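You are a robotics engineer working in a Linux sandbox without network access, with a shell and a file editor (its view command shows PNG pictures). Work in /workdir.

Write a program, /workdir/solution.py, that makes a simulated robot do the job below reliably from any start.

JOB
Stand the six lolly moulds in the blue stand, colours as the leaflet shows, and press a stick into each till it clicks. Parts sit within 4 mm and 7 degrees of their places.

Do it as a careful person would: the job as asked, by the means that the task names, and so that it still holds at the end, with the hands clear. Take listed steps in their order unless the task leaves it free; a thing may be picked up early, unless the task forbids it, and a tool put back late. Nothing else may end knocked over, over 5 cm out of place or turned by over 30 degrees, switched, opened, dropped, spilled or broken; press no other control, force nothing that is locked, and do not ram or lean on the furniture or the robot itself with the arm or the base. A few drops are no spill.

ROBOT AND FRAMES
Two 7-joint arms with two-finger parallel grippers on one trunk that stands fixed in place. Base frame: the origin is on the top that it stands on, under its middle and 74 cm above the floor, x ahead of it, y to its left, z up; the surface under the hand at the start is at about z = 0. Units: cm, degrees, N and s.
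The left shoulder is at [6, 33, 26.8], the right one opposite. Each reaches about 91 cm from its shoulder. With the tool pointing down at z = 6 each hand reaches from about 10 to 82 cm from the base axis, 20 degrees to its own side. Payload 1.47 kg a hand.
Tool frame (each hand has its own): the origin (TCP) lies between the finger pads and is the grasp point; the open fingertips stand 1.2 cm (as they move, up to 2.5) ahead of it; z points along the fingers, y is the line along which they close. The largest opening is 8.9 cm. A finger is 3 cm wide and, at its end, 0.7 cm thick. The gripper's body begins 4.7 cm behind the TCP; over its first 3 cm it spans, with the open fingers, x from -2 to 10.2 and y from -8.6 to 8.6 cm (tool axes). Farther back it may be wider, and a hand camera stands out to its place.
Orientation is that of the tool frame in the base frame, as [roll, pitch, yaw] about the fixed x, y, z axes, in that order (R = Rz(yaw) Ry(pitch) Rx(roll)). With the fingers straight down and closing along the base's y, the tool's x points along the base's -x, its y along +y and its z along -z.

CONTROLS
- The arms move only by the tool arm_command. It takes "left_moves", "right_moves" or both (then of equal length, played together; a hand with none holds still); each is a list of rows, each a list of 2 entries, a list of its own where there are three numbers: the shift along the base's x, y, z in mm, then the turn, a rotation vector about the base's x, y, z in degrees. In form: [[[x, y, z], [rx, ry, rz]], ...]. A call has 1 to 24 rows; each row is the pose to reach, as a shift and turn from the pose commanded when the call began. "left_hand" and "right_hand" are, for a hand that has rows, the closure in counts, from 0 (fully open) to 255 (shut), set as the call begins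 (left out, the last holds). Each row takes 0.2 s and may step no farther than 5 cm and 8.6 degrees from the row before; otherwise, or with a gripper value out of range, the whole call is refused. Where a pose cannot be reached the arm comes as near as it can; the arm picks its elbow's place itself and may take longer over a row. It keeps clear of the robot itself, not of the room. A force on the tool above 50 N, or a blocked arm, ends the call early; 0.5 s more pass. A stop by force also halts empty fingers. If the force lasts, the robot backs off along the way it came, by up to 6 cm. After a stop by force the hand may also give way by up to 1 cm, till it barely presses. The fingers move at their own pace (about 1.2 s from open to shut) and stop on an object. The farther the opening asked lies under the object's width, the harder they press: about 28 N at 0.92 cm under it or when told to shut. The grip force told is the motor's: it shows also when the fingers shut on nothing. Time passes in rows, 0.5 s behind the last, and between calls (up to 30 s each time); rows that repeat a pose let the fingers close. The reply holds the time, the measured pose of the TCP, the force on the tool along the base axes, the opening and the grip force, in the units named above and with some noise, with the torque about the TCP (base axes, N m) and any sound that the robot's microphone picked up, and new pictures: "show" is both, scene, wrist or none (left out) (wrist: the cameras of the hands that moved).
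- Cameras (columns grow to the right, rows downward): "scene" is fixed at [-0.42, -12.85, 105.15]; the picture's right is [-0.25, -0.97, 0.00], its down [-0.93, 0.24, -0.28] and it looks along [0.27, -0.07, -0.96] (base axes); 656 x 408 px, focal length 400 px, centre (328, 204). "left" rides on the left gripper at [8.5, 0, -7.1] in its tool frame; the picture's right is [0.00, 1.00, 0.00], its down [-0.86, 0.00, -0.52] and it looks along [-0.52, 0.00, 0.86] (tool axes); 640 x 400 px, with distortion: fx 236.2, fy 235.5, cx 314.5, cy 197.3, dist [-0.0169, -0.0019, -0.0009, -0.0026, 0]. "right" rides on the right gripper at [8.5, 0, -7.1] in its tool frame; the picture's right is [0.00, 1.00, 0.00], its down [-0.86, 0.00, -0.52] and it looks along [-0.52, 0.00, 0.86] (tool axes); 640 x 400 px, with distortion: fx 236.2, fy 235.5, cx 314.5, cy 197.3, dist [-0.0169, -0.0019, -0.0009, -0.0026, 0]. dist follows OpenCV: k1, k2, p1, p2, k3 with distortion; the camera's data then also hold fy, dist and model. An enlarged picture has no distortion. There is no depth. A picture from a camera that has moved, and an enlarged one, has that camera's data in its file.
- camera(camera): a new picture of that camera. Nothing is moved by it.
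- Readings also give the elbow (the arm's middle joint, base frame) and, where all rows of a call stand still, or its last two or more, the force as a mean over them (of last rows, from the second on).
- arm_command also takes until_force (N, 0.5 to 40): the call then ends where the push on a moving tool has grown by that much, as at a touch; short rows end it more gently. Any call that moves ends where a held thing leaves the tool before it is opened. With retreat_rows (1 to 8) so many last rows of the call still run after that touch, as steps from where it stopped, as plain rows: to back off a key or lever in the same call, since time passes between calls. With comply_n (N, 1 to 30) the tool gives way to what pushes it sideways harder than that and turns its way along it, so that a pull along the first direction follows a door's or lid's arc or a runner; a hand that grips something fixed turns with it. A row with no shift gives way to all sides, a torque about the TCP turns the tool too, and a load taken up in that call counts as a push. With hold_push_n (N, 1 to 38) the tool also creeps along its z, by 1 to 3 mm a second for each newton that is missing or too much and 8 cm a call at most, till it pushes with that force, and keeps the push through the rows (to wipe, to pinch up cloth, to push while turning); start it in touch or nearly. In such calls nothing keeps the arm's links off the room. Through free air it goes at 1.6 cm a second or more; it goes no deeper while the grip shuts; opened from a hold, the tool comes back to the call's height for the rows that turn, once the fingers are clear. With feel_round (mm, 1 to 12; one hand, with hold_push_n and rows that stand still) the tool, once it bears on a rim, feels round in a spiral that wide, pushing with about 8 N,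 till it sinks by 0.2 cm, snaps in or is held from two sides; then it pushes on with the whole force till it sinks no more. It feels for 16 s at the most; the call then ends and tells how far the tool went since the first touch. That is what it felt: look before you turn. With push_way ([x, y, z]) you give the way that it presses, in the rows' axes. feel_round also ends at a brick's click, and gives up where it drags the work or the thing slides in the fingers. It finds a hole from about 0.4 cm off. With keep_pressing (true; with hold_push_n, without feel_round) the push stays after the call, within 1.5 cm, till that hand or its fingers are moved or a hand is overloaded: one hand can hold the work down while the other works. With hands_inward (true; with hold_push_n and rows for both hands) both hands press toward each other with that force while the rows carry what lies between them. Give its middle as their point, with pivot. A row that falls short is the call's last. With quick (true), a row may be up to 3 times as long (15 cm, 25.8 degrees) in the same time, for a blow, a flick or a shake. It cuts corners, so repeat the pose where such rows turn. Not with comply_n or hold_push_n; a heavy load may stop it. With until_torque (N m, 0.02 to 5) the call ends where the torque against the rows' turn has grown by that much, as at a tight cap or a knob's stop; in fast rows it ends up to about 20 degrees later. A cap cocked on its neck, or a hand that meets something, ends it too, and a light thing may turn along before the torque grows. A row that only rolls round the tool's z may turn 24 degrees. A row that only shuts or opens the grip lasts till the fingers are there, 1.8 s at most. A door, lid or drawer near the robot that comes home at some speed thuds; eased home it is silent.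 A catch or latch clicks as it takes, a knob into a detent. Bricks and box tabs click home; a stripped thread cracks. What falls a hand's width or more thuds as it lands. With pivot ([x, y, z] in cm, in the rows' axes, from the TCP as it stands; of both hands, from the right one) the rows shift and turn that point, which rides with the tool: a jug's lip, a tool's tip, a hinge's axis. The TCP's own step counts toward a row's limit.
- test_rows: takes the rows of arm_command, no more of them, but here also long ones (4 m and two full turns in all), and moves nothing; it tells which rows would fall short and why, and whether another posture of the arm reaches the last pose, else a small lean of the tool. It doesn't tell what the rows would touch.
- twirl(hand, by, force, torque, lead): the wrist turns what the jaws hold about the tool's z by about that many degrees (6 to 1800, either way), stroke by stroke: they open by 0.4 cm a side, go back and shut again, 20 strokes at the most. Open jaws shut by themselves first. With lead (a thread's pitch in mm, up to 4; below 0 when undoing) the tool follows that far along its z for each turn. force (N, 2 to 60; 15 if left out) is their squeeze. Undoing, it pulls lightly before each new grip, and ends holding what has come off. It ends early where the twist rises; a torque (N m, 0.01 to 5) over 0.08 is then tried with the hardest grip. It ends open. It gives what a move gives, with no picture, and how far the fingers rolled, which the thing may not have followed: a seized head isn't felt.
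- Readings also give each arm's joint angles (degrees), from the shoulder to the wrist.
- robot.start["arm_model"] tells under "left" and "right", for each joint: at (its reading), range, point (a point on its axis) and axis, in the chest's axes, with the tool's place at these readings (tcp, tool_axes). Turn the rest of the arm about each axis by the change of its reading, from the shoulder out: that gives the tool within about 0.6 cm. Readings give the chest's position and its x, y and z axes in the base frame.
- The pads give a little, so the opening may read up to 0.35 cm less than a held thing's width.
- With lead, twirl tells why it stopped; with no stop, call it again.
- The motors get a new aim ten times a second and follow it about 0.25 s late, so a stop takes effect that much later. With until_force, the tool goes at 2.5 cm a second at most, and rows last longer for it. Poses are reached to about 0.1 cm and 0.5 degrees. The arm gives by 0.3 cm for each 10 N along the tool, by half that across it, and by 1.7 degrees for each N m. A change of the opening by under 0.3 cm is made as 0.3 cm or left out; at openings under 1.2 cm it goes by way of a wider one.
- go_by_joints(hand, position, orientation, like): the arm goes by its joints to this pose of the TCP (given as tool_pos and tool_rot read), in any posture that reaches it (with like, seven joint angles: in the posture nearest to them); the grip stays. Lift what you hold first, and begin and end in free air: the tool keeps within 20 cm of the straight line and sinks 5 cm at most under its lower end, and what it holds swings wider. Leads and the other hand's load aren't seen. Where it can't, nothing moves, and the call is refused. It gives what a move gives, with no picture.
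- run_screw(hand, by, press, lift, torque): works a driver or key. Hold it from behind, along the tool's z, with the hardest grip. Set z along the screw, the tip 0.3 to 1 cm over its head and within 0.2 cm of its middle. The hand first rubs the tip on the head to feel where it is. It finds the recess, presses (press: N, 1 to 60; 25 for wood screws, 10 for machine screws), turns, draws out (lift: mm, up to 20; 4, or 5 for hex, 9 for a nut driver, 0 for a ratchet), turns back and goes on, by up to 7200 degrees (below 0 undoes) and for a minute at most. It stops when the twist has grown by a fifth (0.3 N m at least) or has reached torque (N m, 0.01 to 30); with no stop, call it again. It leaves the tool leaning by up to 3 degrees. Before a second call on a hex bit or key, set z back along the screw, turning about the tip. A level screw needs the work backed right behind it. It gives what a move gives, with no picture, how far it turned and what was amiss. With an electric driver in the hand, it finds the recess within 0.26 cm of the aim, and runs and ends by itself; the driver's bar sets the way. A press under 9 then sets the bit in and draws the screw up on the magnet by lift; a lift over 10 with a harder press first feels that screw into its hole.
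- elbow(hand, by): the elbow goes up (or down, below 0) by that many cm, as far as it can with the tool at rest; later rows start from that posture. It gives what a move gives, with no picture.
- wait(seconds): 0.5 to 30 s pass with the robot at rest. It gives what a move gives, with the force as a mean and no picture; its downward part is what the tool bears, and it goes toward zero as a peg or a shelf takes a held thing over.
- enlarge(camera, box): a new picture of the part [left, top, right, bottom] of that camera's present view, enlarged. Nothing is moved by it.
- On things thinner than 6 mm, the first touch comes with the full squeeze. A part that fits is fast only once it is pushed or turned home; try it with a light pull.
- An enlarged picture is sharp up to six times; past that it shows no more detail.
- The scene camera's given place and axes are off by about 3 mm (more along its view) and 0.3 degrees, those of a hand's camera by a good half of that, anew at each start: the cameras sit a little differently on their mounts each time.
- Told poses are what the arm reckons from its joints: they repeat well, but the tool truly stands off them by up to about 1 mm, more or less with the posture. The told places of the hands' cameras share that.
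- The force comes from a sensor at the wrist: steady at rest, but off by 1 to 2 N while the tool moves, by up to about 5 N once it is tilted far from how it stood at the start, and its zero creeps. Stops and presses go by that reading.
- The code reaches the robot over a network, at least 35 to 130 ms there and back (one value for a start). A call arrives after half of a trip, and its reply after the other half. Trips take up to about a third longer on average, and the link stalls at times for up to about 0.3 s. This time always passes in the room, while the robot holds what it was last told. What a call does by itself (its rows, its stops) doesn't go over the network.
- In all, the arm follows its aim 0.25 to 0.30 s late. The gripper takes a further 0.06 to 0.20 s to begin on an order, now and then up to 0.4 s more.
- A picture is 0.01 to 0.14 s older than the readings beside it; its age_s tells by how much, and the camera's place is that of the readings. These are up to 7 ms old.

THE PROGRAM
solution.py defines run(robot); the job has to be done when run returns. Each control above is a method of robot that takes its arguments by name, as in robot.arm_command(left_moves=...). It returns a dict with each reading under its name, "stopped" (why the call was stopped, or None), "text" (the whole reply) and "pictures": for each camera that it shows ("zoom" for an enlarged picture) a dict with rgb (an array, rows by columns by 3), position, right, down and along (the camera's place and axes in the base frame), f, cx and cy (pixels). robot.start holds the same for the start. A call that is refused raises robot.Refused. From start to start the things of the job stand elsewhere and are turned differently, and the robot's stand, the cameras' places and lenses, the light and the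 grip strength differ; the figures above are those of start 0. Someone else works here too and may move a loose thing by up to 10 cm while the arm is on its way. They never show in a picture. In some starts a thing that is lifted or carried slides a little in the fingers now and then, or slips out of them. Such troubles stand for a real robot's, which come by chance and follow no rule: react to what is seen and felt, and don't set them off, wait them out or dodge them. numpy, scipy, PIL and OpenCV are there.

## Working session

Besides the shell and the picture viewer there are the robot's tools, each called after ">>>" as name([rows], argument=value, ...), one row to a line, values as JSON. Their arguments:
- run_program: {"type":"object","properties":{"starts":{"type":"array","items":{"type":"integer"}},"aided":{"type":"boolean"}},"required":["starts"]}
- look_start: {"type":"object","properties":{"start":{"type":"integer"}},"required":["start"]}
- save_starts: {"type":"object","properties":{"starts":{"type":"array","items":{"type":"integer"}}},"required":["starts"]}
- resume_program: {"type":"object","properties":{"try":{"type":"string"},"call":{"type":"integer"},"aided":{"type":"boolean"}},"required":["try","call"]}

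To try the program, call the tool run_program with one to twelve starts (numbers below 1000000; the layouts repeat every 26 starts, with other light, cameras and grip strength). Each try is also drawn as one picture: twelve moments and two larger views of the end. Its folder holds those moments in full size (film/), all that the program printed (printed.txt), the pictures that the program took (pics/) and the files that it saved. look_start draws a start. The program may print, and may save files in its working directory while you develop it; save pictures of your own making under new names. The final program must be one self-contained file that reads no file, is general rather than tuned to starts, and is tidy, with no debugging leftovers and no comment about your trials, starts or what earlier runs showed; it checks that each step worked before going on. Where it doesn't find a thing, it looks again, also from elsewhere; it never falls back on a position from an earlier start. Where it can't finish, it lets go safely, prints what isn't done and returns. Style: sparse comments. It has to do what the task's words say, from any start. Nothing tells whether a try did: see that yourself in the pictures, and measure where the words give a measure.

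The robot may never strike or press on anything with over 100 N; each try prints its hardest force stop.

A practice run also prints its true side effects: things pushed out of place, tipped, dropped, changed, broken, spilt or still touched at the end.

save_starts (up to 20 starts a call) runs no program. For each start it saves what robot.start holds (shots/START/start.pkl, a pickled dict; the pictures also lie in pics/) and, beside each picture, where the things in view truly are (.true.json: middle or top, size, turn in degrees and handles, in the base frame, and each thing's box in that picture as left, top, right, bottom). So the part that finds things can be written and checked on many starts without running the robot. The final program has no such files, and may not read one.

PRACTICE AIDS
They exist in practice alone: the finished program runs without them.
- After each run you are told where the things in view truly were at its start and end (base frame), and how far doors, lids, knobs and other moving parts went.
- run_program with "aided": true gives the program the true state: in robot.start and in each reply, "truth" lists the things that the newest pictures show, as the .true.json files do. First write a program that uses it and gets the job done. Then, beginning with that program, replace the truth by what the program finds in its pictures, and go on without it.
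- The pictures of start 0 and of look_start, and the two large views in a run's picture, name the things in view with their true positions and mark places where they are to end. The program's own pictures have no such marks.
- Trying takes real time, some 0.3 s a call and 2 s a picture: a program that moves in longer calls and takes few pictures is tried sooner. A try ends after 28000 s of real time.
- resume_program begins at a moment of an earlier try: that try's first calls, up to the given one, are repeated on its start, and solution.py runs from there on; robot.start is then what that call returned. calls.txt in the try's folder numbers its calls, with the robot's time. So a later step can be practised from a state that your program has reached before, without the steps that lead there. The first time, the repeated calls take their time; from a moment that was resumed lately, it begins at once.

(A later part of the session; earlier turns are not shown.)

>>> run_program(starts=[400,401,402,403,404,405,406,407,408,409,410,411])

```text
start 400: the program ran to its end; ended at 599 s after 310 calls; force stops 0; side effects: none; picture: runs/041_start400/film.png
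truly, at the start (base frame, cm): lolly stand middle [38.4, -28.2, 1.8], turned 92.0 degrees; carrot lolly mould middle [26.0, -17.9, 4.0], turned -24.0 degrees; mango lolly mould middle [43.0, -2.4, 4.5], turned 110.0 degrees; berry lolly mould middle [42.5, 7.2, 4.5], turned 116.0 degrees; carrot lolly mould middle [23.0, 2.8, 4.0], turned -85.0 degrees; mango lolly mould middle [33.8, -8.9, 4.5], turned -46.0 degrees; berry lolly mould middle [22.9, -9.1, 4.0], turned -97.0 degrees; lolly stick middle [36.1, -46.9, 2.6], turned -65.0 degrees; lolly stick middle [39.8, -55.6, 6.0], turned -91.0 degrees; lolly stick middle [39.6, -63.1, 6.0], turned -91.0 degrees; lolly stick middle [21.6, -44.5, 1.8], turned 61.0 degrees; lolly stick middle [29.8, -55.4, 6.0], turned -91.0 degrees; lolly stick middle [29.6, -62.9, 6.0], turned -91.0 degrees; white mould tray middle [35.8, -1.5, 0.7], turned -90.0 degrees; smoothie lollies leaflet middle [61.1, -32.7, 13.3], turned -89.0 degrees; white stick tray middle [34.8, -55.5, 3.1], turned -91.0 degrees
truly, at the end (base frame, cm): lolly stand middle [38.5, -28.3, 1.8], turned 92.0 degrees; carrot lolly mould middle [34.6, -21.2, 4.8], turned -89.0 degrees; mango lolly mould middle [42.1, -28.3, 4.8], turned 92.0 degrees; berry lolly mould middle [42.3, -35.4, 4.8], turned 91.0 degrees; carrot lolly mould middle [41.9, -21.1, 4.8], turned -88.0 degrees; mango lolly mould middle [34.9, -28.5, 4.8], turned -89.0 degrees; berry lolly mould middle [35.1, -35.6, 4.8], turned -88.0 degrees; lolly stick middle [34.9, -28.5, 7.9], turned 91.0 degrees; lolly stick middle [42.3, -35.4, 7.9], turned -89.0 degrees; lolly stick middle [42.1, -28.3, 7.9], turned -88.0 degrees; lolly stick middle [35.1, -35.6, 7.9], turned 91.0 degrees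; lolly stick middle [34.6, -21.2, 7.9], turned -88.0 degrees; lolly stick middle [41.9, -21.1, 7.9], turned -88.0 degrees; white stick tray middle [34.8, -55.5, 3.1], turned -91.0 degrees

start 401: the program ran to its end; ended at 2186 s after 1252 calls; force stops 0; side effects: lolly stick6 on the floor; picture: runs/041_start401/film.png
truly, at the start (base frame, cm): lolly stand middle [35.3, -30.6, 1.8], turned 6.0 degrees; carrot lolly mould middle [43.8, -1.9, 4.5], turned -84.0 degrees; mango lolly mould middle [42.0, -8.3, 4.5], turned -140.0 degrees; berry lolly mould middle [40.6, 7.1, 4.5], turned -67.0 degrees; carrot lolly mould middle [22.9, -7.9, 4.0], turned -100.0 degrees; mango lolly mould middle [20.0, 7.0, 4.0], turned 84.0 degrees; berry lolly mould middle [31.2, -1.1, 4.5], turned -92.0 degrees; lolly stick middle [38.0, -50.9, 2.6], turned -128.0 degrees; lolly stick middle [41.8, -57.4, 6.0], turned -84.0 degrees; lolly stick middle [42.5, -64.9, 6.0], turned -84.0 degrees; lolly stick middle [22.9, -50.1, 1.8], turned 84.0 degrees; lolly stick middle [35.5, -60.7, 2.6], turned -11.0 degrees; lolly stick middle [36.3, -67.3, 2.5], turned -59.0 degrees; white stick tray middle [36.8, -57.9, 3.1], turned -84.0 degrees; white mould tray middle [36.2, -1.2, 0.7], turned -92.0 degrees; smoothie lollies leaflet middle [61.2, -25.9, 13.3], turned -87.0 degrees
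truly, at the end (base frame, cm): lolly stand middle [35.3, -30.6, 1.8], turned 6.0 degrees; carrot lolly mould middle [42.8, -33.5, 4.8], turned -174.0 degrees; mango lolly mould middle [34.9, -27.0, 4.8], turned -175.0 degrees; berry lolly mould middle [28.4, -35.0, 4.8], turned 6.0 degrees; carrot lolly mould middle [42.0, -26.3, 4.8], turned -175.0 degrees; mango lolly mould middle [35.7, -34.3, 4.8], turned 6.0 degrees; berry lolly mould middle [27.7, -27.7, 4.8], turned -174.0 degrees; lolly stick middle [34.9, -27.0, 7.9], turned 5.0 degrees; lolly stick middle [42.8, -33.5, 7.9], turned 6.0 degrees; lolly stick middle [35.7, -34.3, 7.9], turned 6.0 degrees; lolly stick middle [28.4, -35.0, 7.9], turned 6.0 degrees; lolly stick middle [42.0, -26.3, 7.9], turned 5.0 degrees; white stick tray middle [36.8, -57.9, 3.1], turned -84.0 degrees
Setback: the mould has left the hand.
Setback: the mould has left the hand.
Setback: the stick has left the hand.
Setback: no stick for this place is to be seen.
Setback: no stick for this place is to be seen.
Setback: no stick for this place is to be seen.
Setback: no stick for this place is to be seen.
Setback: no stick for this place is to be seen.
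Setback: no stick for this place is to be seen.
Setback: no stick for this place is to be seen.
Setback: no stick for this place is to be seen.
Setback: no stick for this place is to be seen.
Setback: no stick for this place is to be seen.
Not done: the stick in the front row, right.

start 402: the program ran to its end; ended at 926 s after 479 calls; force stops 0; side effects: none; picture: runs/041_start402/film.png
truly, at the start (base frame, cm): lolly stand middle [35.9, -28.3, 1.8], turned -13.0 degrees; carrot lolly mould middle [42.4, 0.1, 4.5], turned 20.0 degrees; mango lolly mould middle [43.7, -10.5, 4.5], turned 134.0 degrees; berry lolly mould middle [43.6, 8.8, 4.5], turned 171.0 degrees; carrot lolly mould middle [19.5, -4.2, 4.0], turned 18.0 degrees; mango lolly mould middle [28.1, 3.9, 4.5], turned 82.0 degrees; berry lolly mould middle [31.5, -9.0, 4.5], turned 114.0 degrees; lolly stick middle [40.6, -48.0, 6.0], turned -91.0 degrees; lolly stick middle [36.9, -53.7, 2.6], turned 106.0 degrees; lolly stick middle [40.5, -63.0, 6.0], turned -91.0 degrees; lolly stick middle [22.0, -48.6, 2.1], turned -64.0 degrees; lolly stick middle [26.6, -62.2, 2.9], turned 148.0 degrees; lolly stick middle [34.7, -62.6, 2.6], turned -31.0 degrees; white mould tray middle [37.0, -0.9, 0.7], turned -92.0 degrees; white stick tray middle [35.6, -55.4, 3.1], turned -91.0 degrees; smoothie lollies leaflet middle [61.6, -26.9, 13.3], turned -93.0 degrees
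truly, at the end (base frame, cm): lolly stand middle [35.9, -28.3, 1.8], turned -13.0 degrees; carrot lolly mould middle [28.1, -30.1, 4.8], turned -13.0 degrees; mango lolly mould middle [36.7, -24.9, 4.8], turned 167.0 degrees; berry lolly mould middle [43.7, -26.5, 4.8], turned 167.0 degrees; carrot lolly mould middle [29.8, -23.2, 4.8], turned -13.0 degrees; mango lolly mould middle [35.1, -31.9, 4.8], turned -14.0 degrees; berry lolly mould middle [42.1, -33.5, 4.8], turned -13.0 degrees; lolly stick middle [36.7, -24.9, 7.9], turned -12.0 degrees; lolly stick middle [43.7, -26.5, 7.9], turned -13.0 degrees; lolly stick middle [29.8, -23.2, 7.9], turned -13.0 degrees; lolly stick middle [42.1, -33.5, 7.9], turned 167.0 degrees; lolly stick middle [28.1, -30.1, 7.9], turned -13.0 degrees; lolly stick middle [35.1, -31.9, 7.9], turned -14.0 degrees; white stick tray middle [35.6, -55.4, 3.1], turned -91.0 degrees
Setback: the stick has left the hand.

start 403: the program ran to its end; ended at 695 s after 371 calls; force stops 0; side effects: none; picture: runs/041_start403/film.png
truly, at the start (base frame, cm): lolly stand middle [30.9, -1.5, 1.8], turned -9.0 degrees; carrot lolly mould middle [40.8, 28.5, 4.5], turned -90.0 degrees; mango lolly mould middle [40.8, 21.0, 4.5], turned -90.0 degrees; berry lolly mould middle [42.6, 35.3, 4.5], turned 110.0 degrees; carrot lolly mould middle [30.2, 29.9, 4.5], turned 163.0 degrees; mango lolly mould middle [20.4, 28.2, 4.0], turned -103.0 degrees; berry lolly mould middle [27.7, 35.8, 4.5], turned 172.0 degrees; lolly stick middle [38.7, -19.5, 6.0], turned -86.0 degrees; lolly stick middle [40.8, -30.9, 2.6], turned -118.0 degrees; lolly stick middle [35.7, -35.6, 2.6], turned 167.0 degrees; lolly stick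 middle [28.8, -20.2, 6.0], turned -86.0 degrees; lolly stick middle [27.5, -27.3, 6.0], turned -118.0 degrees; lolly stick middle [29.8, -35.2, 6.0], turned -86.0 degrees; white stick tray middle [34.3, -27.4, 3.1], turned -86.0 degrees; smoothie lollies leaflet middle [61.8, 6.9, 13.3], turned -88.0 degrees; white mould tray middle [35.8, 28.5, 0.7], turned -90.0 degrees
truly, at the end (base frame, cm): lolly stand middle [30.9, -1.5, 1.8], turned -9.0 degrees; carrot lolly mould middle [24.3, 3.1, 4.8], turned -9.0 degrees; mango lolly mould middle [31.4, 2.1, 4.8], turned -8.0 degrees; berry lolly mould middle [38.5, 1.0, 4.8], turned 171.0 degrees; carrot lolly mould middle [23.3, -4.0, 4.8], turned 171.0 degrees; mango lolly mould middle [30.4, -5.2, 4.8], turned -9.0 degrees; berry lolly mould middle [37.4, -6.2, 4.8], turned 171.0 degrees; lolly stick middle [24.3, 3.1, 7.9], turned -9.0 degrees; lolly stick middle [37.4, -6.2, 7.9], turned 171.0 degrees; lolly stick middle [30.4, -5.2, 7.9], turned 171.0 degrees; lolly stick middle [31.4, 2.1, 7.9], turned -7.0 degrees; lolly stick middle [23.3, -4.0, 7.9], turned 171.0 degrees; lolly stick middle [38.5, 1.0, 7.9], turned -9.0 degrees; white mould tray middle [35.8, 28.5, 0.7], turned -90.0 degrees
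Setback: the stick is not to be seen in its place.

start 404: the program ran to its end; ended at 664 s after 338 calls; force stops 0; side effects: none; picture: runs/041_start404/film.png
truly, at the start (base frame, cm): lolly stand middle [25.1, -28.9, 1.8], turned -85.0 degrees; carrot lolly mould middle [31.2, -2.2, 4.5], turned -93.0 degrees; mango lolly mould middle [31.4, -8.2, 4.5], turned -19.0 degrees; berry lolly mould middle [33.1, 3.1, 4.5], turned 174.0 degrees; carrot lolly mould middle [20.7, -9.0, 4.5], turned -93.0 degrees; mango lolly mould middle [24.4, 5.1, 4.5], turned 138.0 degrees; berry lolly mould middle [12.6, -7.2, 4.0], turned -172.0 degrees; lolly stick middle [13.0, -48.1, 2.1], turned -105.0 degrees; lolly stick middle [31.1, -49.0, 6.0], turned 83.0 degrees; lolly stick middle [34.6, -61.9, 2.6], turned 172.0 degrees; lolly stick middle [21.0, -49.7, 6.0], turned -87.0 degrees; lolly stick middle [21.4, -57.2, 6.0], turned -87.0 degrees; lolly stick middle [21.7, -64.7, 6.0], turned -87.0 degrees; smoothie lollies leaflet middle [50.9, -25.2, 13.3], turned -87.0 degrees; white mould tray middle [26.2, -1.9, 0.7], turned -93.0 degrees; white stick tray middle [26.3, -56.9, 3.1], turned -87.0 degrees
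truly, at the end (base frame, cm): lolly stand middle [25.2, -28.9, 1.8], turned -85.0 degrees; carrot lolly mould middle [21.0, -22.0, 4.8], turned -86.0 degrees; mango lolly mould middle [28.7, -28.6, 4.8], turned -86.0 degrees; berry lolly mould middle [29.3, -35.8, 4.8], turned 94.0 degrees; carrot lolly mould middle [28.1, -21.4, 4.8], turned -85.0 degrees; mango lolly mould middle [21.6, -29.1, 4.8], turned 94.0 degrees; berry lolly mould middle [22.1, -36.4, 4.8], turned 94.0 degrees; lolly stick middle [22.1, -36.4, 7.9], turned -85.0 degrees; lolly stick middle [28.7, -28.6, 7.9], turned 95.0 degrees; lolly stick middle [21.6, -29.1, 7.9], turned -87.0 degrees; lolly stick middle [21.0, -22.0, 7.9], turned 94.0 degrees; lolly stick middle [29.3, -35.8, 7.9], turned -86.0 degrees; lolly stick middle [28.1, -21.4, 7.9], turned -85.0 degrees; white stick tray middle [26.4, -56.9, 3.1], turned -87.0 degrees

start 405: the program ran to its end; ended at 795 s after 405 calls; force stops 0; side effects: none; picture: runs/041_start405/film.png
truly, at the start (base frame, cm): lolly stand middle [38.7, -29.0, 1.8], turned 84.0 degrees; carrot lolly mould middle [40.2, -0.7, 4.5], turned -87.0 degrees; mango lolly mould middle [40.5, -8.2, 4.5], turned -87.0 degrees; berry lolly mould middle [39.8, 6.8, 4.5], turned -87.0 degrees; carrot lolly mould middle [34.8, -8.5, 4.5], turned 114.0 degrees; mango lolly mould middle [28.5, -9.5, 4.5], turned 93.0 degrees; berry lolly mould middle [30.2, -1.2, 4.5], turned -87.0 degrees; lolly stick middle [37.6, -48.3, 2.5], turned -160.0 degrees; lolly stick middle [40.8, -56.5, 6.0], turned -90.0 degrees; lolly stick middle [40.8, -64.0, 6.0], turned -90.0 degrees; lolly stick middle [23.0, -47.2, 2.1], turned -87.0 degrees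; lolly stick middle [26.8, -56.0, 2.6], turned 129.0 degrees; lolly stick middle [34.1, -60.8, 2.6], turned -91.0 degrees; white mould tray middle [35.2, -0.9, 0.7], turned -87.0 degrees; smoothie lollies leaflet middle [61.2, -23.2, 13.3], turned -91.0 degrees; white stick tray middle [35.8, -56.5, 3.1], turned -90.0 degrees
truly, at the end (base frame, cm): lolly stand middle [38.7, -29.3, 1.8], turned 84.0 degrees; carrot lolly mould middle [43.0, -22.5, 4.8], turned -95.0 degrees; mango lolly mould middle [42.3, -29.7, 4.8], turned -95.0 degrees; berry lolly mould middle [41.5, -36.7, 4.8], turned -96.0 degrees; carrot lolly mould middle [35.9, -21.8, 4.8], turned 84.0 degrees; mango lolly mould middle [35.1, -29.0, 4.8], turned 84.0 degrees; berry lolly mould middle [34.3, -36.2, 4.8], turned -96.0 degrees; lolly stick middle [34.3, -36.2, 7.9], turned -96.0 degrees; lolly stick middle [43.0, -22.5, 7.9], turned -95.0 degrees; lolly stick middle [42.3, -29.7, 7.9], turned -94.0 degrees; lolly stick middle [35.1, -29.0, 7.9], turned 85.0 degrees; lolly stick middle [35.9, -21.8, 7.9], turned 84.0 degrees; lolly stick middle [41.5, -36.7, 7.9], turned -95.0 degrees; white stick tray middle [35.8, -56.5, 3.1], turned -90.0 degrees
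Setback: the stick has left the hand.

start 406: the program ran to its end; ended at 688 s after 339 calls; force stops 0; side effects: none; picture: runs/041_start406/film.png
truly, at the start (base frame, cm): lolly stand middle [33.9, -27.6, 1.8], turned 153.0 degrees; carrot lolly mould middle [42.4, -1.5, 4.5], turned -91.0 degrees; mango lolly mould middle [42.3, -9.0, 4.5], turned -91.0 degrees; berry lolly mould middle [44.0, 8.0, 4.5], turned 139.0 degrees; carrot lolly mould middle [37.8, -1.0, 4.5], turned -83.0 degrees; mango lolly mould middle [20.6, 1.5, 4.0], turned -42.0 degrees; berry lolly mould middle [30.3, 3.2, 4.5], turned -132.0 degrees; lolly stick middle [40.0, -49.5, 6.0], turned -95.0 degrees; lolly stick middle [39.4, -57.0, 6.0], turned -95.0 degrees; lolly stick middle [34.8, -66.3, 2.6], turned 1.0 degrees; lolly stick middle [32.1, -45.8, 3.1], turned 83.0 degrees; lolly stick middle [26.0, -50.0, 2.6], turned 63.0 degrees; lolly stick middle [28.8, -63.6, 6.0], turned -95.0 degrees; white mould tray middle [37.4, -1.4, 0.7], turned -91.0 degrees; white stick tray middle [34.4, -56.6, 3.1], turned -95.0 degrees; smoothie lollies leaflet middle [61.6, -33.2, 13.3], turned -95.0 degrees
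truly, at the end (base frame, cm): lolly stand middle [33.9, -27.6, 1.8], turned 153.0 degrees; carrot lolly mould middle [25.9, -27.6, 4.8], turned 153.0 degrees; mango lolly mould middle [35.6, -24.4, 4.8], turned -27.0 degrees; berry lolly mould middle [38.7, -34.0, 4.8], turned 153.0 degrees; carrot lolly mould middle [29.1, -21.1, 4.8], turned 153.0 degrees; mango lolly mould middle [32.3, -30.7, 4.8], turned 153.0 degrees; berry lolly mould middle [41.9, -27.6, 4.8], turned 153.0 degrees; lolly stick middle [41.9, -27.6, 7.9], turned -27.0 degrees; lolly stick middle [35.6, -24.4, 7.9], turned -28.0 degrees; lolly stick middle [32.3, -30.7, 7.9], turned 153.0 degrees; lolly stick middle [25.9, -27.6, 7.9], turned -27.0 degrees; lolly stick middle [38.7, -34.0, 7.9], turned 153.0 degrees; lolly stick middle [29.1, -21.1, 7.9], turned -28.0 degrees; white stick tray middle [34.4, -56.6, 3.1], turned -95.0 degrees

start 407: the program ran to its end; ended at 754 s after 397 calls; force stops 0; side effects: none; picture: runs/041_start407/film.png
truly, at the start (base frame, cm): lolly stand middle [34.0, -32.0, 1.8], turned -20.0 degrees; carrot lolly mould middle [41.9, -0.4, 4.5], turned -86.0 degrees; mango lolly mould middle [44.3, -9.0, 4.5], turned -13.0 degrees; berry lolly mould middle [40.4, 6.7, 4.5], turned 114.0 degrees; carrot lolly mould middle [21.1, -5.1, 4.0], turned 83.0 degrees; mango lolly mould middle [30.1, -2.8, 4.5], turned 110.0 degrees; berry lolly mould middle [38.0, -10.6, 4.5], turned 98.0 degrees; lolly stick middle [21.3, -54.1, 2.1], turned 16.0 degrees; lolly stick middle [40.8, -56.5, 6.0], turned -90.0 degrees; lolly stick middle [40.8, -48.9, 6.0], turned 75.0 degrees; lolly stick middle [30.8, -49.0, 6.0], turned -90.0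 degrees; lolly stick middle [34.0, -55.2, 2.6], turned 160.0 degrees; lolly stick middle [27.6, -61.3, 2.6], turned 15.0 degrees; white mould tray middle [37.0, -0.7, 0.7], turned -86.0 degrees; smoothie lollies leaflet middle [61.7, -31.6, 13.3], turned -87.0 degrees; white stick tray middle [35.8, -56.5, 3.1], turned -90.0 degrees
truly, at the end (base frame, cm): lolly stand middle [34.0, -32.0, 1.8], turned -20.0 degrees; carrot lolly mould middle [26.0, -33.0, 4.8], turned 160.0 degrees; mango lolly mould middle [35.3, -28.7, 4.8], turned -19.0 degrees; berry lolly mould middle [39.5, -37.8, 4.8], turned -20.0 degrees; carrot lolly mould middle [28.6, -26.2, 4.8], turned 160.0 degrees; mango lolly mould middle [32.8, -35.4, 4.8], turned -19.0 degrees; berry lolly mould middle [42.0, -31.0, 4.8], turned -19.0 degrees; lolly stick middle [26.0, -33.0, 7.9], turned -20.0 degrees; lolly stick middle [35.3, -28.7, 7.9], turned -19.0 degrees; lolly stick middle [28.6, -26.2, 7.9], turned -19.0 degrees; lolly stick middle [42.0, -31.0, 7.9], turned -20.0 degrees; lolly stick middle [32.8, -35.4, 7.9], turned -18.0 degrees; lolly stick middle [39.5, -37.8, 7.9], turned 161.0 degrees; white stick tray middle [35.8, -56.5, 3.1], turned -90.0 degrees
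Setback: the stick has left the hand.

start 408: the program ran to its end; ended at 702 s after 363 calls; force stops 0; side effects: none; picture: runs/041_start408/film.png
truly, at the start (base frame, cm): lolly stand middle [36.4, -28.5, 1.8], turned -92.0 degrees; carrot lolly mould middle [40.6, -1.1, 4.5], turned -87.0 degrees; mango lolly mould middle [45.0, -8.4, 4.5], turned -94.0 degrees; berry lolly mould middle [40.2, 6.4, 4.5], turned -87.0 degrees; carrot lolly mould middle [33.8, 4.4, 4.5], turned -55.0 degrees; mango lolly mould middle [27.1, 3.5, 4.5], turned -137.0 degrees; berry lolly mould middle [33.7, -3.4, 4.5], turned 5.0 degrees; lolly stick middle [39.7, -47.9, 6.0], turned -88.0 degrees; lolly stick middle [39.9, -55.4, 6.0], turned -88.0 degrees; lolly stick middle [40.1, -62.9, 6.0], turned -88.0 degrees; lolly stick middle [25.2, -46.5, 2.6], turned 107.0 degrees; lolly stick middle [27.3, -53.6, 2.6], turned -169.0 degrees; lolly stick middle [23.0, -63.7, 2.8], turned -51.0 degrees; white mould tray middle [35.6, -1.3, 0.7], turned -87.0 degrees; white stick tray middle [34.9, -55.5, 3.1], turned -88.0 degrees; smoothie lollies leaflet middle [62.6, -30.1, 13.3], turned -89.0 degrees
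truly, at the end (base frame, cm): lolly stand middle [36.4, -28.6, 1.8], turned -92.0 degrees; carrot lolly mould middle [40.3, -21.5, 4.8], turned -92.0 degrees; mango lolly mould middle [32.8, -28.4, 4.8], turned -92.0 degrees; berry lolly mould middle [39.8, -35.9, 4.8], turned -93.0 degrees; carrot lolly mould middle [33.1, -21.2, 4.8], turned -92.0 degrees; mango lolly mould middle [40.1, -28.7, 4.8], turned -92.0 degrees; berry lolly mould middle [32.6, -35.7, 4.8], turned 88.0 degrees; lolly stick middle [40.1, -28.7, 7.9], turned -91.0 degrees; lolly stick middle [40.3, -21.5, 7.9], turned -92.0 degrees; lolly stick middle [39.8, -35.9, 7.9], turned -92.0 degrees; lolly stick middle [32.6, -35.7, 7.9], turned 88.0 degrees; lolly stick middle [32.8, -28.4, 7.9], turned 88.0 degrees; lolly stick middle [33.1, -21.2, 7.9], turned -92.0 degrees; white stick tray middle [34.9, -55.5, 3.1], turned -88.0 degrees

start 409: the program ran to its end; ended at 884 s after 451 calls; force stops 0; side effects: none; picture: runs/041_start409/film.png
truly, at the start (base frame, cm): lolly stand middle [38.9, -28.6, 1.8], turned -78.0 degrees; carrot lolly mould middle [45.2, -1.3, 4.5], turned 94.0 degrees; mango lolly mould middle [41.1, -9.0, 4.5], turned -90.0 degrees; berry lolly mould middle [44.0, 7.9, 4.5], turned -131.0 degrees; carrot lolly mould middle [34.1, -8.3, 4.5], turned 1.0 degrees; mango lolly mould middle [20.6, 0.7, 4.0], turned -155.0 degrees; berry lolly mould middle [38.0, 2.0, 4.5], turned 61.0 degrees; lolly stick middle [43.5, -48.9, 2.5], turned 151.0 degrees; lolly stick middle [37.3, -57.0, 2.6], turned -23.0 degrees; lolly stick middle [35.8, -65.7, 2.5], turned -41.0 degrees; lolly stick middle [22.4, -52.4, 2.1], turned -39.0 degrees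; lolly stick middle [30.8, -56.5, 6.0], turned -90.0 degrees; lolly stick middle [26.7, -62.6, 2.6], turned 123.0 degrees; white mould tray middle [36.1, -1.5, 0.7], turned -90.0 degrees; smoothie lollies leaflet middle [61.1, -26.3, 13.3], turned -87.0 degrees; white stick tray middle [35.8, -56.5, 3.1], turned -90.0 degrees
truly, at the end (base frame, cm): lolly stand middle [38.9, -28.7, 1.8], turned -78.0 degrees; carrot lolly mould middle [40.9, -20.8, 4.8], turned 102.0 degrees; mango lolly mould middle [35.3, -29.5, 4.8], turned -78.0 degrees; berry lolly mould middle [36.9, -36.4, 4.8], turned -78.0 degrees; carrot lolly mould middle [33.9, -22.4, 4.8], turned -78.0 degrees; mango lolly mould middle [42.5, -27.9, 4.8], turned -77.0 degrees; berry lolly mould middle [43.9, -34.9, 4.8], turned 102.0 degrees; lolly stick middle [43.9, -34.9, 7.9], turned 102.0 degrees; lolly stick middle [36.9, -36.4, 7.9], turned 103.0 degrees; lolly stick middle [35.3, -29.5, 7.9], turned 101.0 degrees; lolly stick middle [33.9, -22.4, 7.9], turned 103.0 degrees; lolly stick middle [40.9, -20.8, 7.9], turned -77.0 degrees; lolly stick middle [42.5, -27.9, 7.9], turned 102.0 degrees; white stick tray middle [35.8, -56.5, 3.1], turned -90.0 degrees
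Setback: the stick has left the hand.
Setback: the stick has left the hand.

start 410: the program ran to its end; ended at 560 s after 297 calls; force stops 0; side effects: none; picture: runs/041_start410/film.png
truly, at the start (base frame, cm): lolly stand middle [39.3, -28.3, 1.8], turned -92.0 degrees; carrot lolly mould middle [43.7, -2.7, 4.5], turned 44.0 degrees; mango lolly mould middle [44.1, -11.1, 4.5], turned -90.0 degrees; berry lolly mould middle [41.8, 4.9, 4.5], turned -47.0 degrees; carrot lolly mould middle [36.9, -3.0, 4.5], turned -31.0 degrees; mango lolly mould middle [21.0, -1.5, 4.0], turned 33.0 degrees; berry lolly mould middle [19.5, 6.1, 4.0], turned 28.0 degrees; lolly stick middle [42.0, -46.7, 2.5], turned -145.0 degrees; lolly stick middle [40.8, -56.5, 6.0], turned -90.0 degrees; lolly stick middle [40.8, -64.0, 6.0], turned -90.0 degrees; lolly stick middle [32.4, -45.4, 2.7], turned -174.0 degrees; lolly stick middle [30.8, -56.5, 6.0], turned -90.0 degrees; lolly stick middle [30.8, -64.0, 6.0], turned -90.0 degrees; white stick tray middle [35.8, -56.5, 3.1], turned -90.0 degrees; white mould tray middle [35.8, -1.5, 0.7], turned -90.0 degrees; smoothie lollies leaflet middle [59.6, -22.0, 13.3], turned -90.0 degrees
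truly, at the end (base frame, cm): lolly stand middle [39.3, -28.3, 1.8], turned -92.0 degrees; carrot lolly mould middle [43.2, -21.3, 4.8], turned 88.0 degrees; mango lolly mould middle [42.9, -28.4, 4.8], turned -92.0 degrees; berry lolly mould middle [42.7, -35.6, 4.8], turned -91.0 degrees; carrot lolly mould middle [35.9, -21.1, 4.8], turned -92.0 degrees; mango lolly mould middle [35.7, -28.2, 4.8], turned 89.0 degrees; berry lolly mould middle [35.5, -35.4, 4.8], turned 88.0 degrees; lolly stick middle [35.5, -35.4, 7.9], turned 88.0 degrees; lolly stick middle [35.9, -21.1, 7.9], turned -92.0 degrees; lolly stick middle [42.7, -35.6, 7.9], turned -90.0 degrees; lolly stick middle [35.7, -28.2, 7.9], turned 89.0 degrees; lolly stick middle [43.2, -21.3, 7.9], turned -91.0 degrees; lolly stick middle [42.9, -28.4, 7.9], turned -92.0 degrees; white stick tray middle [35.8, -56.5, 3.1], turned -90.0 degrees

start 411: the program ran to its end; ended at 764 s after 386 calls; force stops 0; side effects: none; picture: runs/041_start411/film.png
truly, at the start (base frame, cm): lolly stand middle [38.4, -19.4, 1.8], turned -83.0 degrees; carrot lolly mould middle [42.4, 6.5, 4.5], turned 77.0 degrees; mango lolly mould middle [25.7, -6.9, 4.0], turned -41.0 degrees; berry lolly mould middle [43.5, 19.8, 4.5], turned -37.0 degrees; carrot lolly mould middle [19.4, 0.1, 4.0], turned -88.0 degrees; mango lolly mould middle [37.3, 0.1, 4.5], turned -7.0 degrees; berry lolly mould middle [19.1, 9.0, 4.0], turned -25.0 degrees; lolly stick middle [37.7, -37.0, 2.6], turned 99.0 degrees; lolly stick middle [37.3, -46.6, 2.6], turned -45.0 degrees; lolly stick middle [40.8, -54.0, 6.0], turned -90.0 degrees; lolly stick middle [22.1, -39.0, 2.1], turned -17.0 degrees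; lolly stick middle [30.8, -46.5, 6.0], turned -90.0 degrees; lolly stick middle [26.2, -55.6, 2.5], turned 57.0 degrees; smoothie lollies leaflet middle [60.0, -17.3, 13.3], turned -89.0 degrees; white stick tray middle [35.8, -46.5, 3.1], turned -90.0 degrees; white mould tray middle [36.5, 10.3, 0.7], turned -88.0 degrees
truly, at the end (base frame, cm): lolly stand middle [38.4, -19.4, 1.8], turned -83.0 degrees; carrot lolly mould middle [41.1, -11.8, 4.8], turned 96.0 degrees; mango lolly mould middle [34.8, -19.8, 4.8], turned -84.0 degrees; berry lolly mould middle [35.6, -26.9, 4.8], turned -83.0 degrees; carrot lolly mould middle [34.0, -12.6, 4.8], turned -83.0 degrees; mango lolly mould middle [42.0, -19.0, 4.8], turned -83.0 degrees; berry lolly mould middle [42.8, -26.1, 4.8], turned -83.0 degrees; lolly stick middle [42.8, -26.1, 7.9], turned 97.0 degrees; lolly stick middle [34.8, -19.8, 7.9], turned 97.0 degrees; lolly stick middle [41.1, -11.8, 7.9], turned -83.0 degrees; lolly stick middle [35.6, -26.9, 7.9], turned 97.0 degrees; lolly stick middle [42.0, -19.0, 7.9], turned -83.0 degrees; lolly stick middle [34.0, -12.6, 7.9], turned 97.0 degrees; white stick tray middle [35.8, -46.6, 3.1], turned -90.0 degrees
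Setback: the stick has left the hand.
```

```bash
cd /workdir && ls runs/041_start401 runs/041_start401/film | head -40; ls runs/041_start401/pics | wc -l; cat runs/041_start401/printed.txt; head -c 1500 runs/041_start401/calls.txt
```

```text
runs/041_start401:
calls.txt
film
film.png
pics
printed.txt
solution.py

runs/041_start401/film:
00_0s.png
01_54s.png
02_127s.png
03_205s.png
04_325s.png
05_507s.png
06_784s.png
07_970s.png
08_1198s.png
09_1479s.png
10_1820s.png
11_2186s.png
564
Setback: the mould has left the hand.
Setback: the mould has left the hand.
Setback: the stick has left the hand.
Setback: no stick for this place is to be seen.
Setback: no stick for this place is to be seen.
Setback: no stick for this place is to be seen.
Setback: no stick for this place is to be seen.
Setback: no stick for this place is to be seen.
Setback: no stick for this place is to be seen.
Setback: no stick for this place is to be seen.
Setback: no stick for this place is to be seen.
Setback: no stick for this place is to be seen.
Setback: no stick for this place is to be seen.
Not done: the stick in the front row, right.
1 2.6 s arm_command
2 4.2 s arm_command
3 4.4 s test_rows
4 9.3 s arm_command
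5 11.6 s arm_command
6 11.7 s enlarge
7 11.9 s test_rows
8 14.1 s arm_command
9 14.2 s enlarge
10 14.4 s test_rows
11 17.6 s arm_command
12 17.8 s test_rows
13 22.7 s arm_command
14 25.9 s arm_command
15 26.1 s enlarge
16 26.2 s test_rows
17 28.5 s arm_command
18 28.6 s enlarge
19 28.8 s test_rows
20 31.2 s arm_command
21 31.3 s enlarge
22 31.5 s test_rows
23 33.6 s arm_command
24 33.7 s enlarge
25 36.5 s test_rows
26 38.8 s arm_command
27 38.9 s enlarge
28 41.1 s test_rows
29 43.4 s arm_command
30 43.5 s test_rows
31 46.5 s arm_command
32 46.7 s enlarge
33 46.8 s test_rows
34 50.3 s arm_command
35 50.4 s enlarge
36 50.6 s test_rows
37 54.0 s arm_command
38 54.1 s enlarge
39 65.8 s test_rows
40 70.2 s arm_command
41 70.4 s enlarge
42 72.8 s go_by_joints
43 73.0 s test_rows
44 78.6 s arm_command
45 79.7 s arm_command
46 79.8 s enlarge
47 79.9 s test_rows
48 81.7 s arm_command
49 81.8 s enlarge
50 82.0 s test_rows
51 86.9 s arm_command
52 87.9 s arm_command
53 88.1 s enlarge
54 103.0 s test_rows
55 108.0 s arm_command
56 113.0 s arm_command
57 115.3 s arm_command
58 115.4 s enlarge
59 116.6 s arm_command
60 120.4 s arm_command
61 122.4 s arm_command
62 125.1 s arm_command
63 127.1 s go_by_joints
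64 127.2 s test_rows
65 131.4 s arm_command
66 131.6 s enlarge
67 133.2 s arm_command
68 137.6 s arm_command
69 141.2 s arm_command
70 142.8 s arm_command
71 144.5 s arm_command
72 144.6 s enlarge
73 145.2 s t
```

View /workdir/runs/041_start401/film.png

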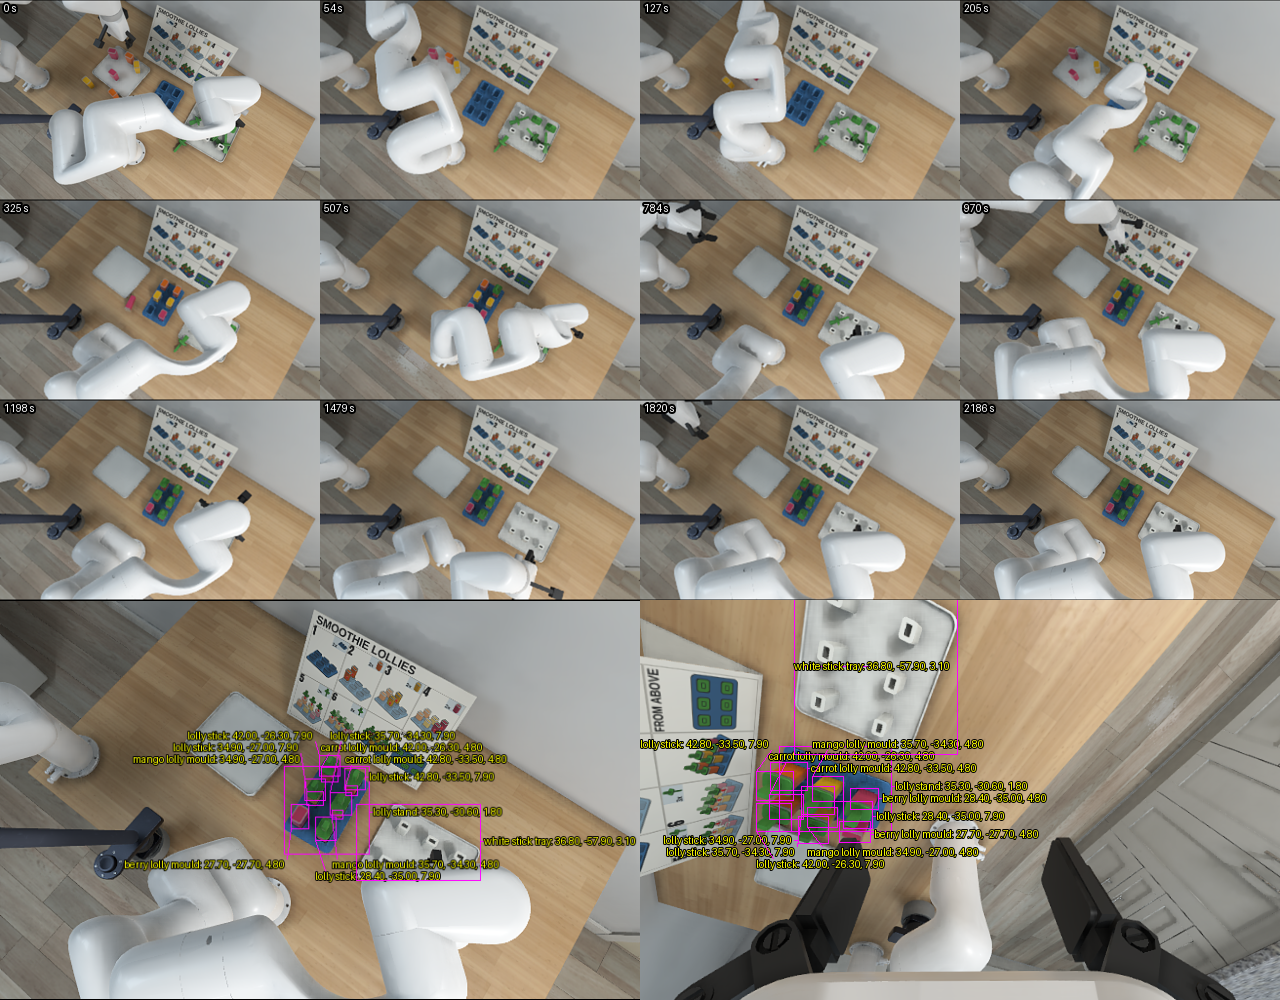

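```bash
cd /workdir && awk '$2>480 && $2<1230' runs/041_start401/calls.txt | awk '{printf "%s:%s:%s ", $1,$2,substr($4,1,3)} END{print ""}'; ls runs/041_start401/pics | head -20
```

```text
242:481.6:arm 243:486.1:arm 244:489.6:arm 245:491.7:arm 246:493.0:arm 247:494.8:arm 248:494.9:enl 249:495.6:tes 250:499.6:arm 251:499.8:enl 252:501.0:arm 253:505.1:arm 254:506.5:arm 255:509.2:arm 256:509.4:tes 257:513.4:arm 258:513.5:enl 259:515.2:arm 260:519.6:arm 261:523.1:arm 262:525.3:arm 263:526.6:arm 264:528.4:arm 265:528.5:enl 266:529.3:tes 267:531.6:arm 268:531.7:enl 269:532.9:arm 270:536.9:arm 271:538.4:arm 272:541.2:arm 273:542.5:tes 274:548.2:arm 275:550.0:arm 276:550.2:tes 277:553.9:arm 278:554.0:enl 279:555.1:arm 280:559.6:arm 281:561.0:arm 282:562.3:arm 283:564.0:arm 284:564.2:tes 285:569.0:arm 286:572.6:go_ 287:572.8:tes 288:575.4:arm 289:575.6:tes 290:580.4:arm 291:582.8:arm 292:583.0:enl 293:584.1:arm 294:588.5:arm 295:590.0:arm 296:591.3:arm 297:592.9:arm 298:593.1:tes 299:598.0:arm 300:599.0:arm 301:599.2:tes 302:604.2:arm 303:604.4:enl 304:605.9:arm 305:610.4:arm 306:614.1:arm 307:616.4:arm 308:617.6:arm 309:619.4:arm 310:619.6:enl 311:620.4:tes 312:625.2:arm 313:625.3:enl 314:626.5:arm 315:630.4:arm 316:631.9:arm 317:635.3:arm 318:636.6:tes 319:641.5:arm 320:647.2:arm 321:647.3:tes 322:651.8:arm 323:651.9:enl 324:653.0:arm 325:657.5:arm 326:658.9:arm 327:660.2:arm 328:662.0:arm 329:662.2:tes 330:667.0:arm 331:669.3:arm 332:670.9:go_ 333:671.1:tes 334:676.0:arm 335:679.2:arm 336:679.4:enl 337:681.0:arm 338:685.4:arm 339:689.8:arm 340:691.0:arm 341:692.7:arm 342:692.8:enl 343:693.3:tes 344:698.2:arm 345:700.4:arm 346:700.6:tes 347:704.6:arm 348:704.8:enl 349:706.0:arm 350:710.0:arm 351:711.5:arm 352:714.9:arm 353:716.3:tes 354:721.1:arm 355:723.8:arm 356:724.7:arm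 357:724.9:tes 358:728.9:arm 359:729.0:enl 360:729.2:tes 361:734.2:arm 362:735.3:arm 363:735.4:enl 364:735.6:tes 365:738.0:arm 366:738.1:enl 367:738.3:tes 368:743.2:arm 369:744.2:arm 370:744.4:enl 371:749.4:tes 372:754.0:arm 373:754.1:enl 374:754.3:tes 375:759.2:arm 376:760.2:arm 377:760.4:enl 378:760.5:tes 379:762.2:arm 380:762.3:enl 381:762.5:tes 382:767.3:arm 383:768.4:arm 384:768.5:enl 385:773.5:go_ 386:773.6:tes 387:778.3:arm 388:778.5:tes 389:781.1:arm 390:781.2:enl 391:781.4:tes 392:783.6:arm 393:783.8:enl 394:783.9:tes 395:787.8:arm 396:790.0:go_ 397:790.1:tes 398:792.8:arm 399:792.9:enl 400:793.1:tes 401:795.3:arm 402:795.5:enl 403:795.6:tes 404:797.9:arm 405:798.0:enl 406:800.2:go_ 407:800.3:tes 408:802.4:arm 409:802.5:enl 410:806.6:tes 411:811.4:arm 412:813.7:arm 413:813.8:enl 414:814.0:tes 415:818.9:arm 416:819.9:arm 417:820.0:enl 418:820.2:tes 419:821.9:arm 420:822.0:enl 421:823.9:go_ 422:824.0:tes 423:828.9:arm 424:830.0:arm 425:830.1:enl 426:835.9:tes 427:840.8:arm 428:843.0:arm 429:843.2:tes 430:845.0:arm 431:845.3:enl 432:845.5:tes 433:850.3:arm 434:851.8:arm 435:851.9:enl 436:852.1:tes 437:857.0:arm 438:859.2:arm 439:859.4:tes 440:861.2:arm 441:861.4:enl 442:861.5:tes 443:866.4:arm 444:869.6:arm 445:869.7:enl 446:869.9:tes 447:873.3:arm 448:873.5:enl 449:873.6:tes 450:877.7:arm 451:877.8:enl 452:884.1:go_ 453:884.2:tes 454:888.3:arm 455:888.4:enl 456:890.4:go_ 457:890.5:tes 458:895.4:arm 459:896.4:arm 460:896.5:enl 461:896.7:tes 462:899.1:arm 463:899.3:enl 464:899.4:tes 465:905.1:arm 466:906.1:arm 467:906.3:enl 468:906.4:tes 469:911.3:arm 470:913.6:arm 471:913.8:tes 472:918.6:arm 473:921.9:arm 474:922.0:enl 475:929.3:tes 476:934.3:arm 477:937.6:arm 478:937.7:tes 479:941.4:arm 480:941.5:enl 481:941.6:tes 482:946.5:arm 483:947.6:arm 484:947.7:enl 485:947.8:tes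 486:949.3:arm 487:949.4:enl 488:949.6:tes 489:954.4:arm 490:955.5:arm 491:955.6:enl 492:955.8:tes 493:960.7:arm 494:963.9:arm 495:964.1:tes 496:968.7:arm 497:968.9:enl 498:969.0:tes 499:970.5:arm 500:970.6:enl 501:974.4:tes 502:979.2:arm 503:980.7:arm 504:980.8:tes 505:983.7:arm 506:983.8:enl 507:985.1:arm 508:989.1:arm 509:991.1:arm 510:993.8:arm 511:995.0:tes 512:999.9:arm 513:1001.5:arm 514:1001.7:tes 515:1005.4:arm 516:1005.5:enl 517:1006.6:arm 518:1011.1:arm 519:1012.5:arm 520:1013.8:arm 521:1015.5:arm 522:1015.6:tes 523:1020.4:arm 524:1020.6:tes 525:1025.5:arm 526:1028.8:arm 527:1028.9:enl 528:1031.3:arm 529:1035.8:arm 530:1039.6:arm 531:1042.8:arm 532:1044.3:arm 533:1046.1:arm 534:1046.2:enl 535:1046.5:tes 536:1051.3:arm 537:1053.6:arm 538:1053.7:enl 539:1053.9:tes 540:1056.1:arm 541:1056.2:enl 542:1056.4:tes 543:1060.3:arm 544:1060.4:tes 545:1063.1:arm 546:1063.2:enl 547:1063.3:tes 548:1065.6:arm 549:1065.7:enl 550:1065.9:tes 551:1068.1:arm 552:1068.2:enl 553:1068.4:tes 554:1070.4:arm 555:1070.6:enl 556:1075.0:tes 557:1079.8:arm 558:1081.4:arm 559:1081.5:enl 560:1081.7:tes 561:1086.5:arm 562:1087.6:arm 563:1087.7:enl 564:1087.9:tes 565:1089.5:arm 566:1089.7:enl 567:1089.8:tes 568:1094.7:arm 569:1095.7:arm 570:1095.8:enl 571:1098.6:tes 572:1103.5:arm 573:1106.8:arm 574:1106.9:tes 575:1108.8:arm 576:1108.9:enl 577:1109.0:tes 578:1113.9:arm 579:1115.4:arm 580:1115.5:enl 581:1115.6:tes 582:1120.5:arm 583:1122.8:arm 584:1122.9:tes 585:1124.7:arm 586:1124.9:enl 587:1125.0:tes 588:1129.9:arm 589:1133.2:arm 590:1133.3:enl 591:1133.4:tes 592:1136.9:arm 593:1137.0:enl 594:1137.2:tes 595:1141.2:arm 596:1141.3:enl 597:1147.7:go_ 598:1147.8:tes 599:1151.1:arm 600:1151.2:enl 601:1152.8:go_ 602:1153.0:tes 603:1157.8:arm 604:1158.9:arm 605:1159.0:enl 606:1159.2:tes 607:1160.7:arm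 608:1160.8:enl 609:1161.0:tes 610:1165.9:arm 611:1166.9:arm 612:1167.0:enl 613:1167.2:tes 614:1172.1:arm 615:1175.3:arm 616:1175.5:tes 617:1180.1:arm 618:1180.2:enl 619:1180.4:tes 620:1181.8:arm 621:1182.0:enl 622:1185.4:tes 623:1188.7:arm 624:1188.8:enl 625:1189.1:tes 626:1191.3:arm 627:1191.5:enl 628:1191.6:tes 629:1195.5:arm 630:1195.6:tes 631:1198.3:arm 632:1198.4:enl 633:1198.5:tes 634:1200.8:arm 635:1200.9:enl 636:1201.1:tes 637:1203.5:arm 638:1203.6:enl 639:1203.8:tes 640:1205.8:arm 641:1205.9:enl 642:1210.3:tes 643:1215.0:arm 644:1215.1:tes 645:1217.0:arm 646:1217.2:enl 647:1217.3:tes 648:1222.2:arm 649:1223.7:arm 650:1223.8:enl 651:1224.0:tes 652:1228.9:arm 
000_left.json
000_left.png
000_right.json
000_right.png
000_scene.json
000_scene.png
007_zoom.json
007_zoom.png
010_zoom.json
010_zoom.png
018_zoom.json
018_zoom.png
022_zoom.json
022_zoom.png
025_zoom.json
025_zoom.png
029_zoom.json
029_zoom.png
033_zoom.json
033_zoom.png
```

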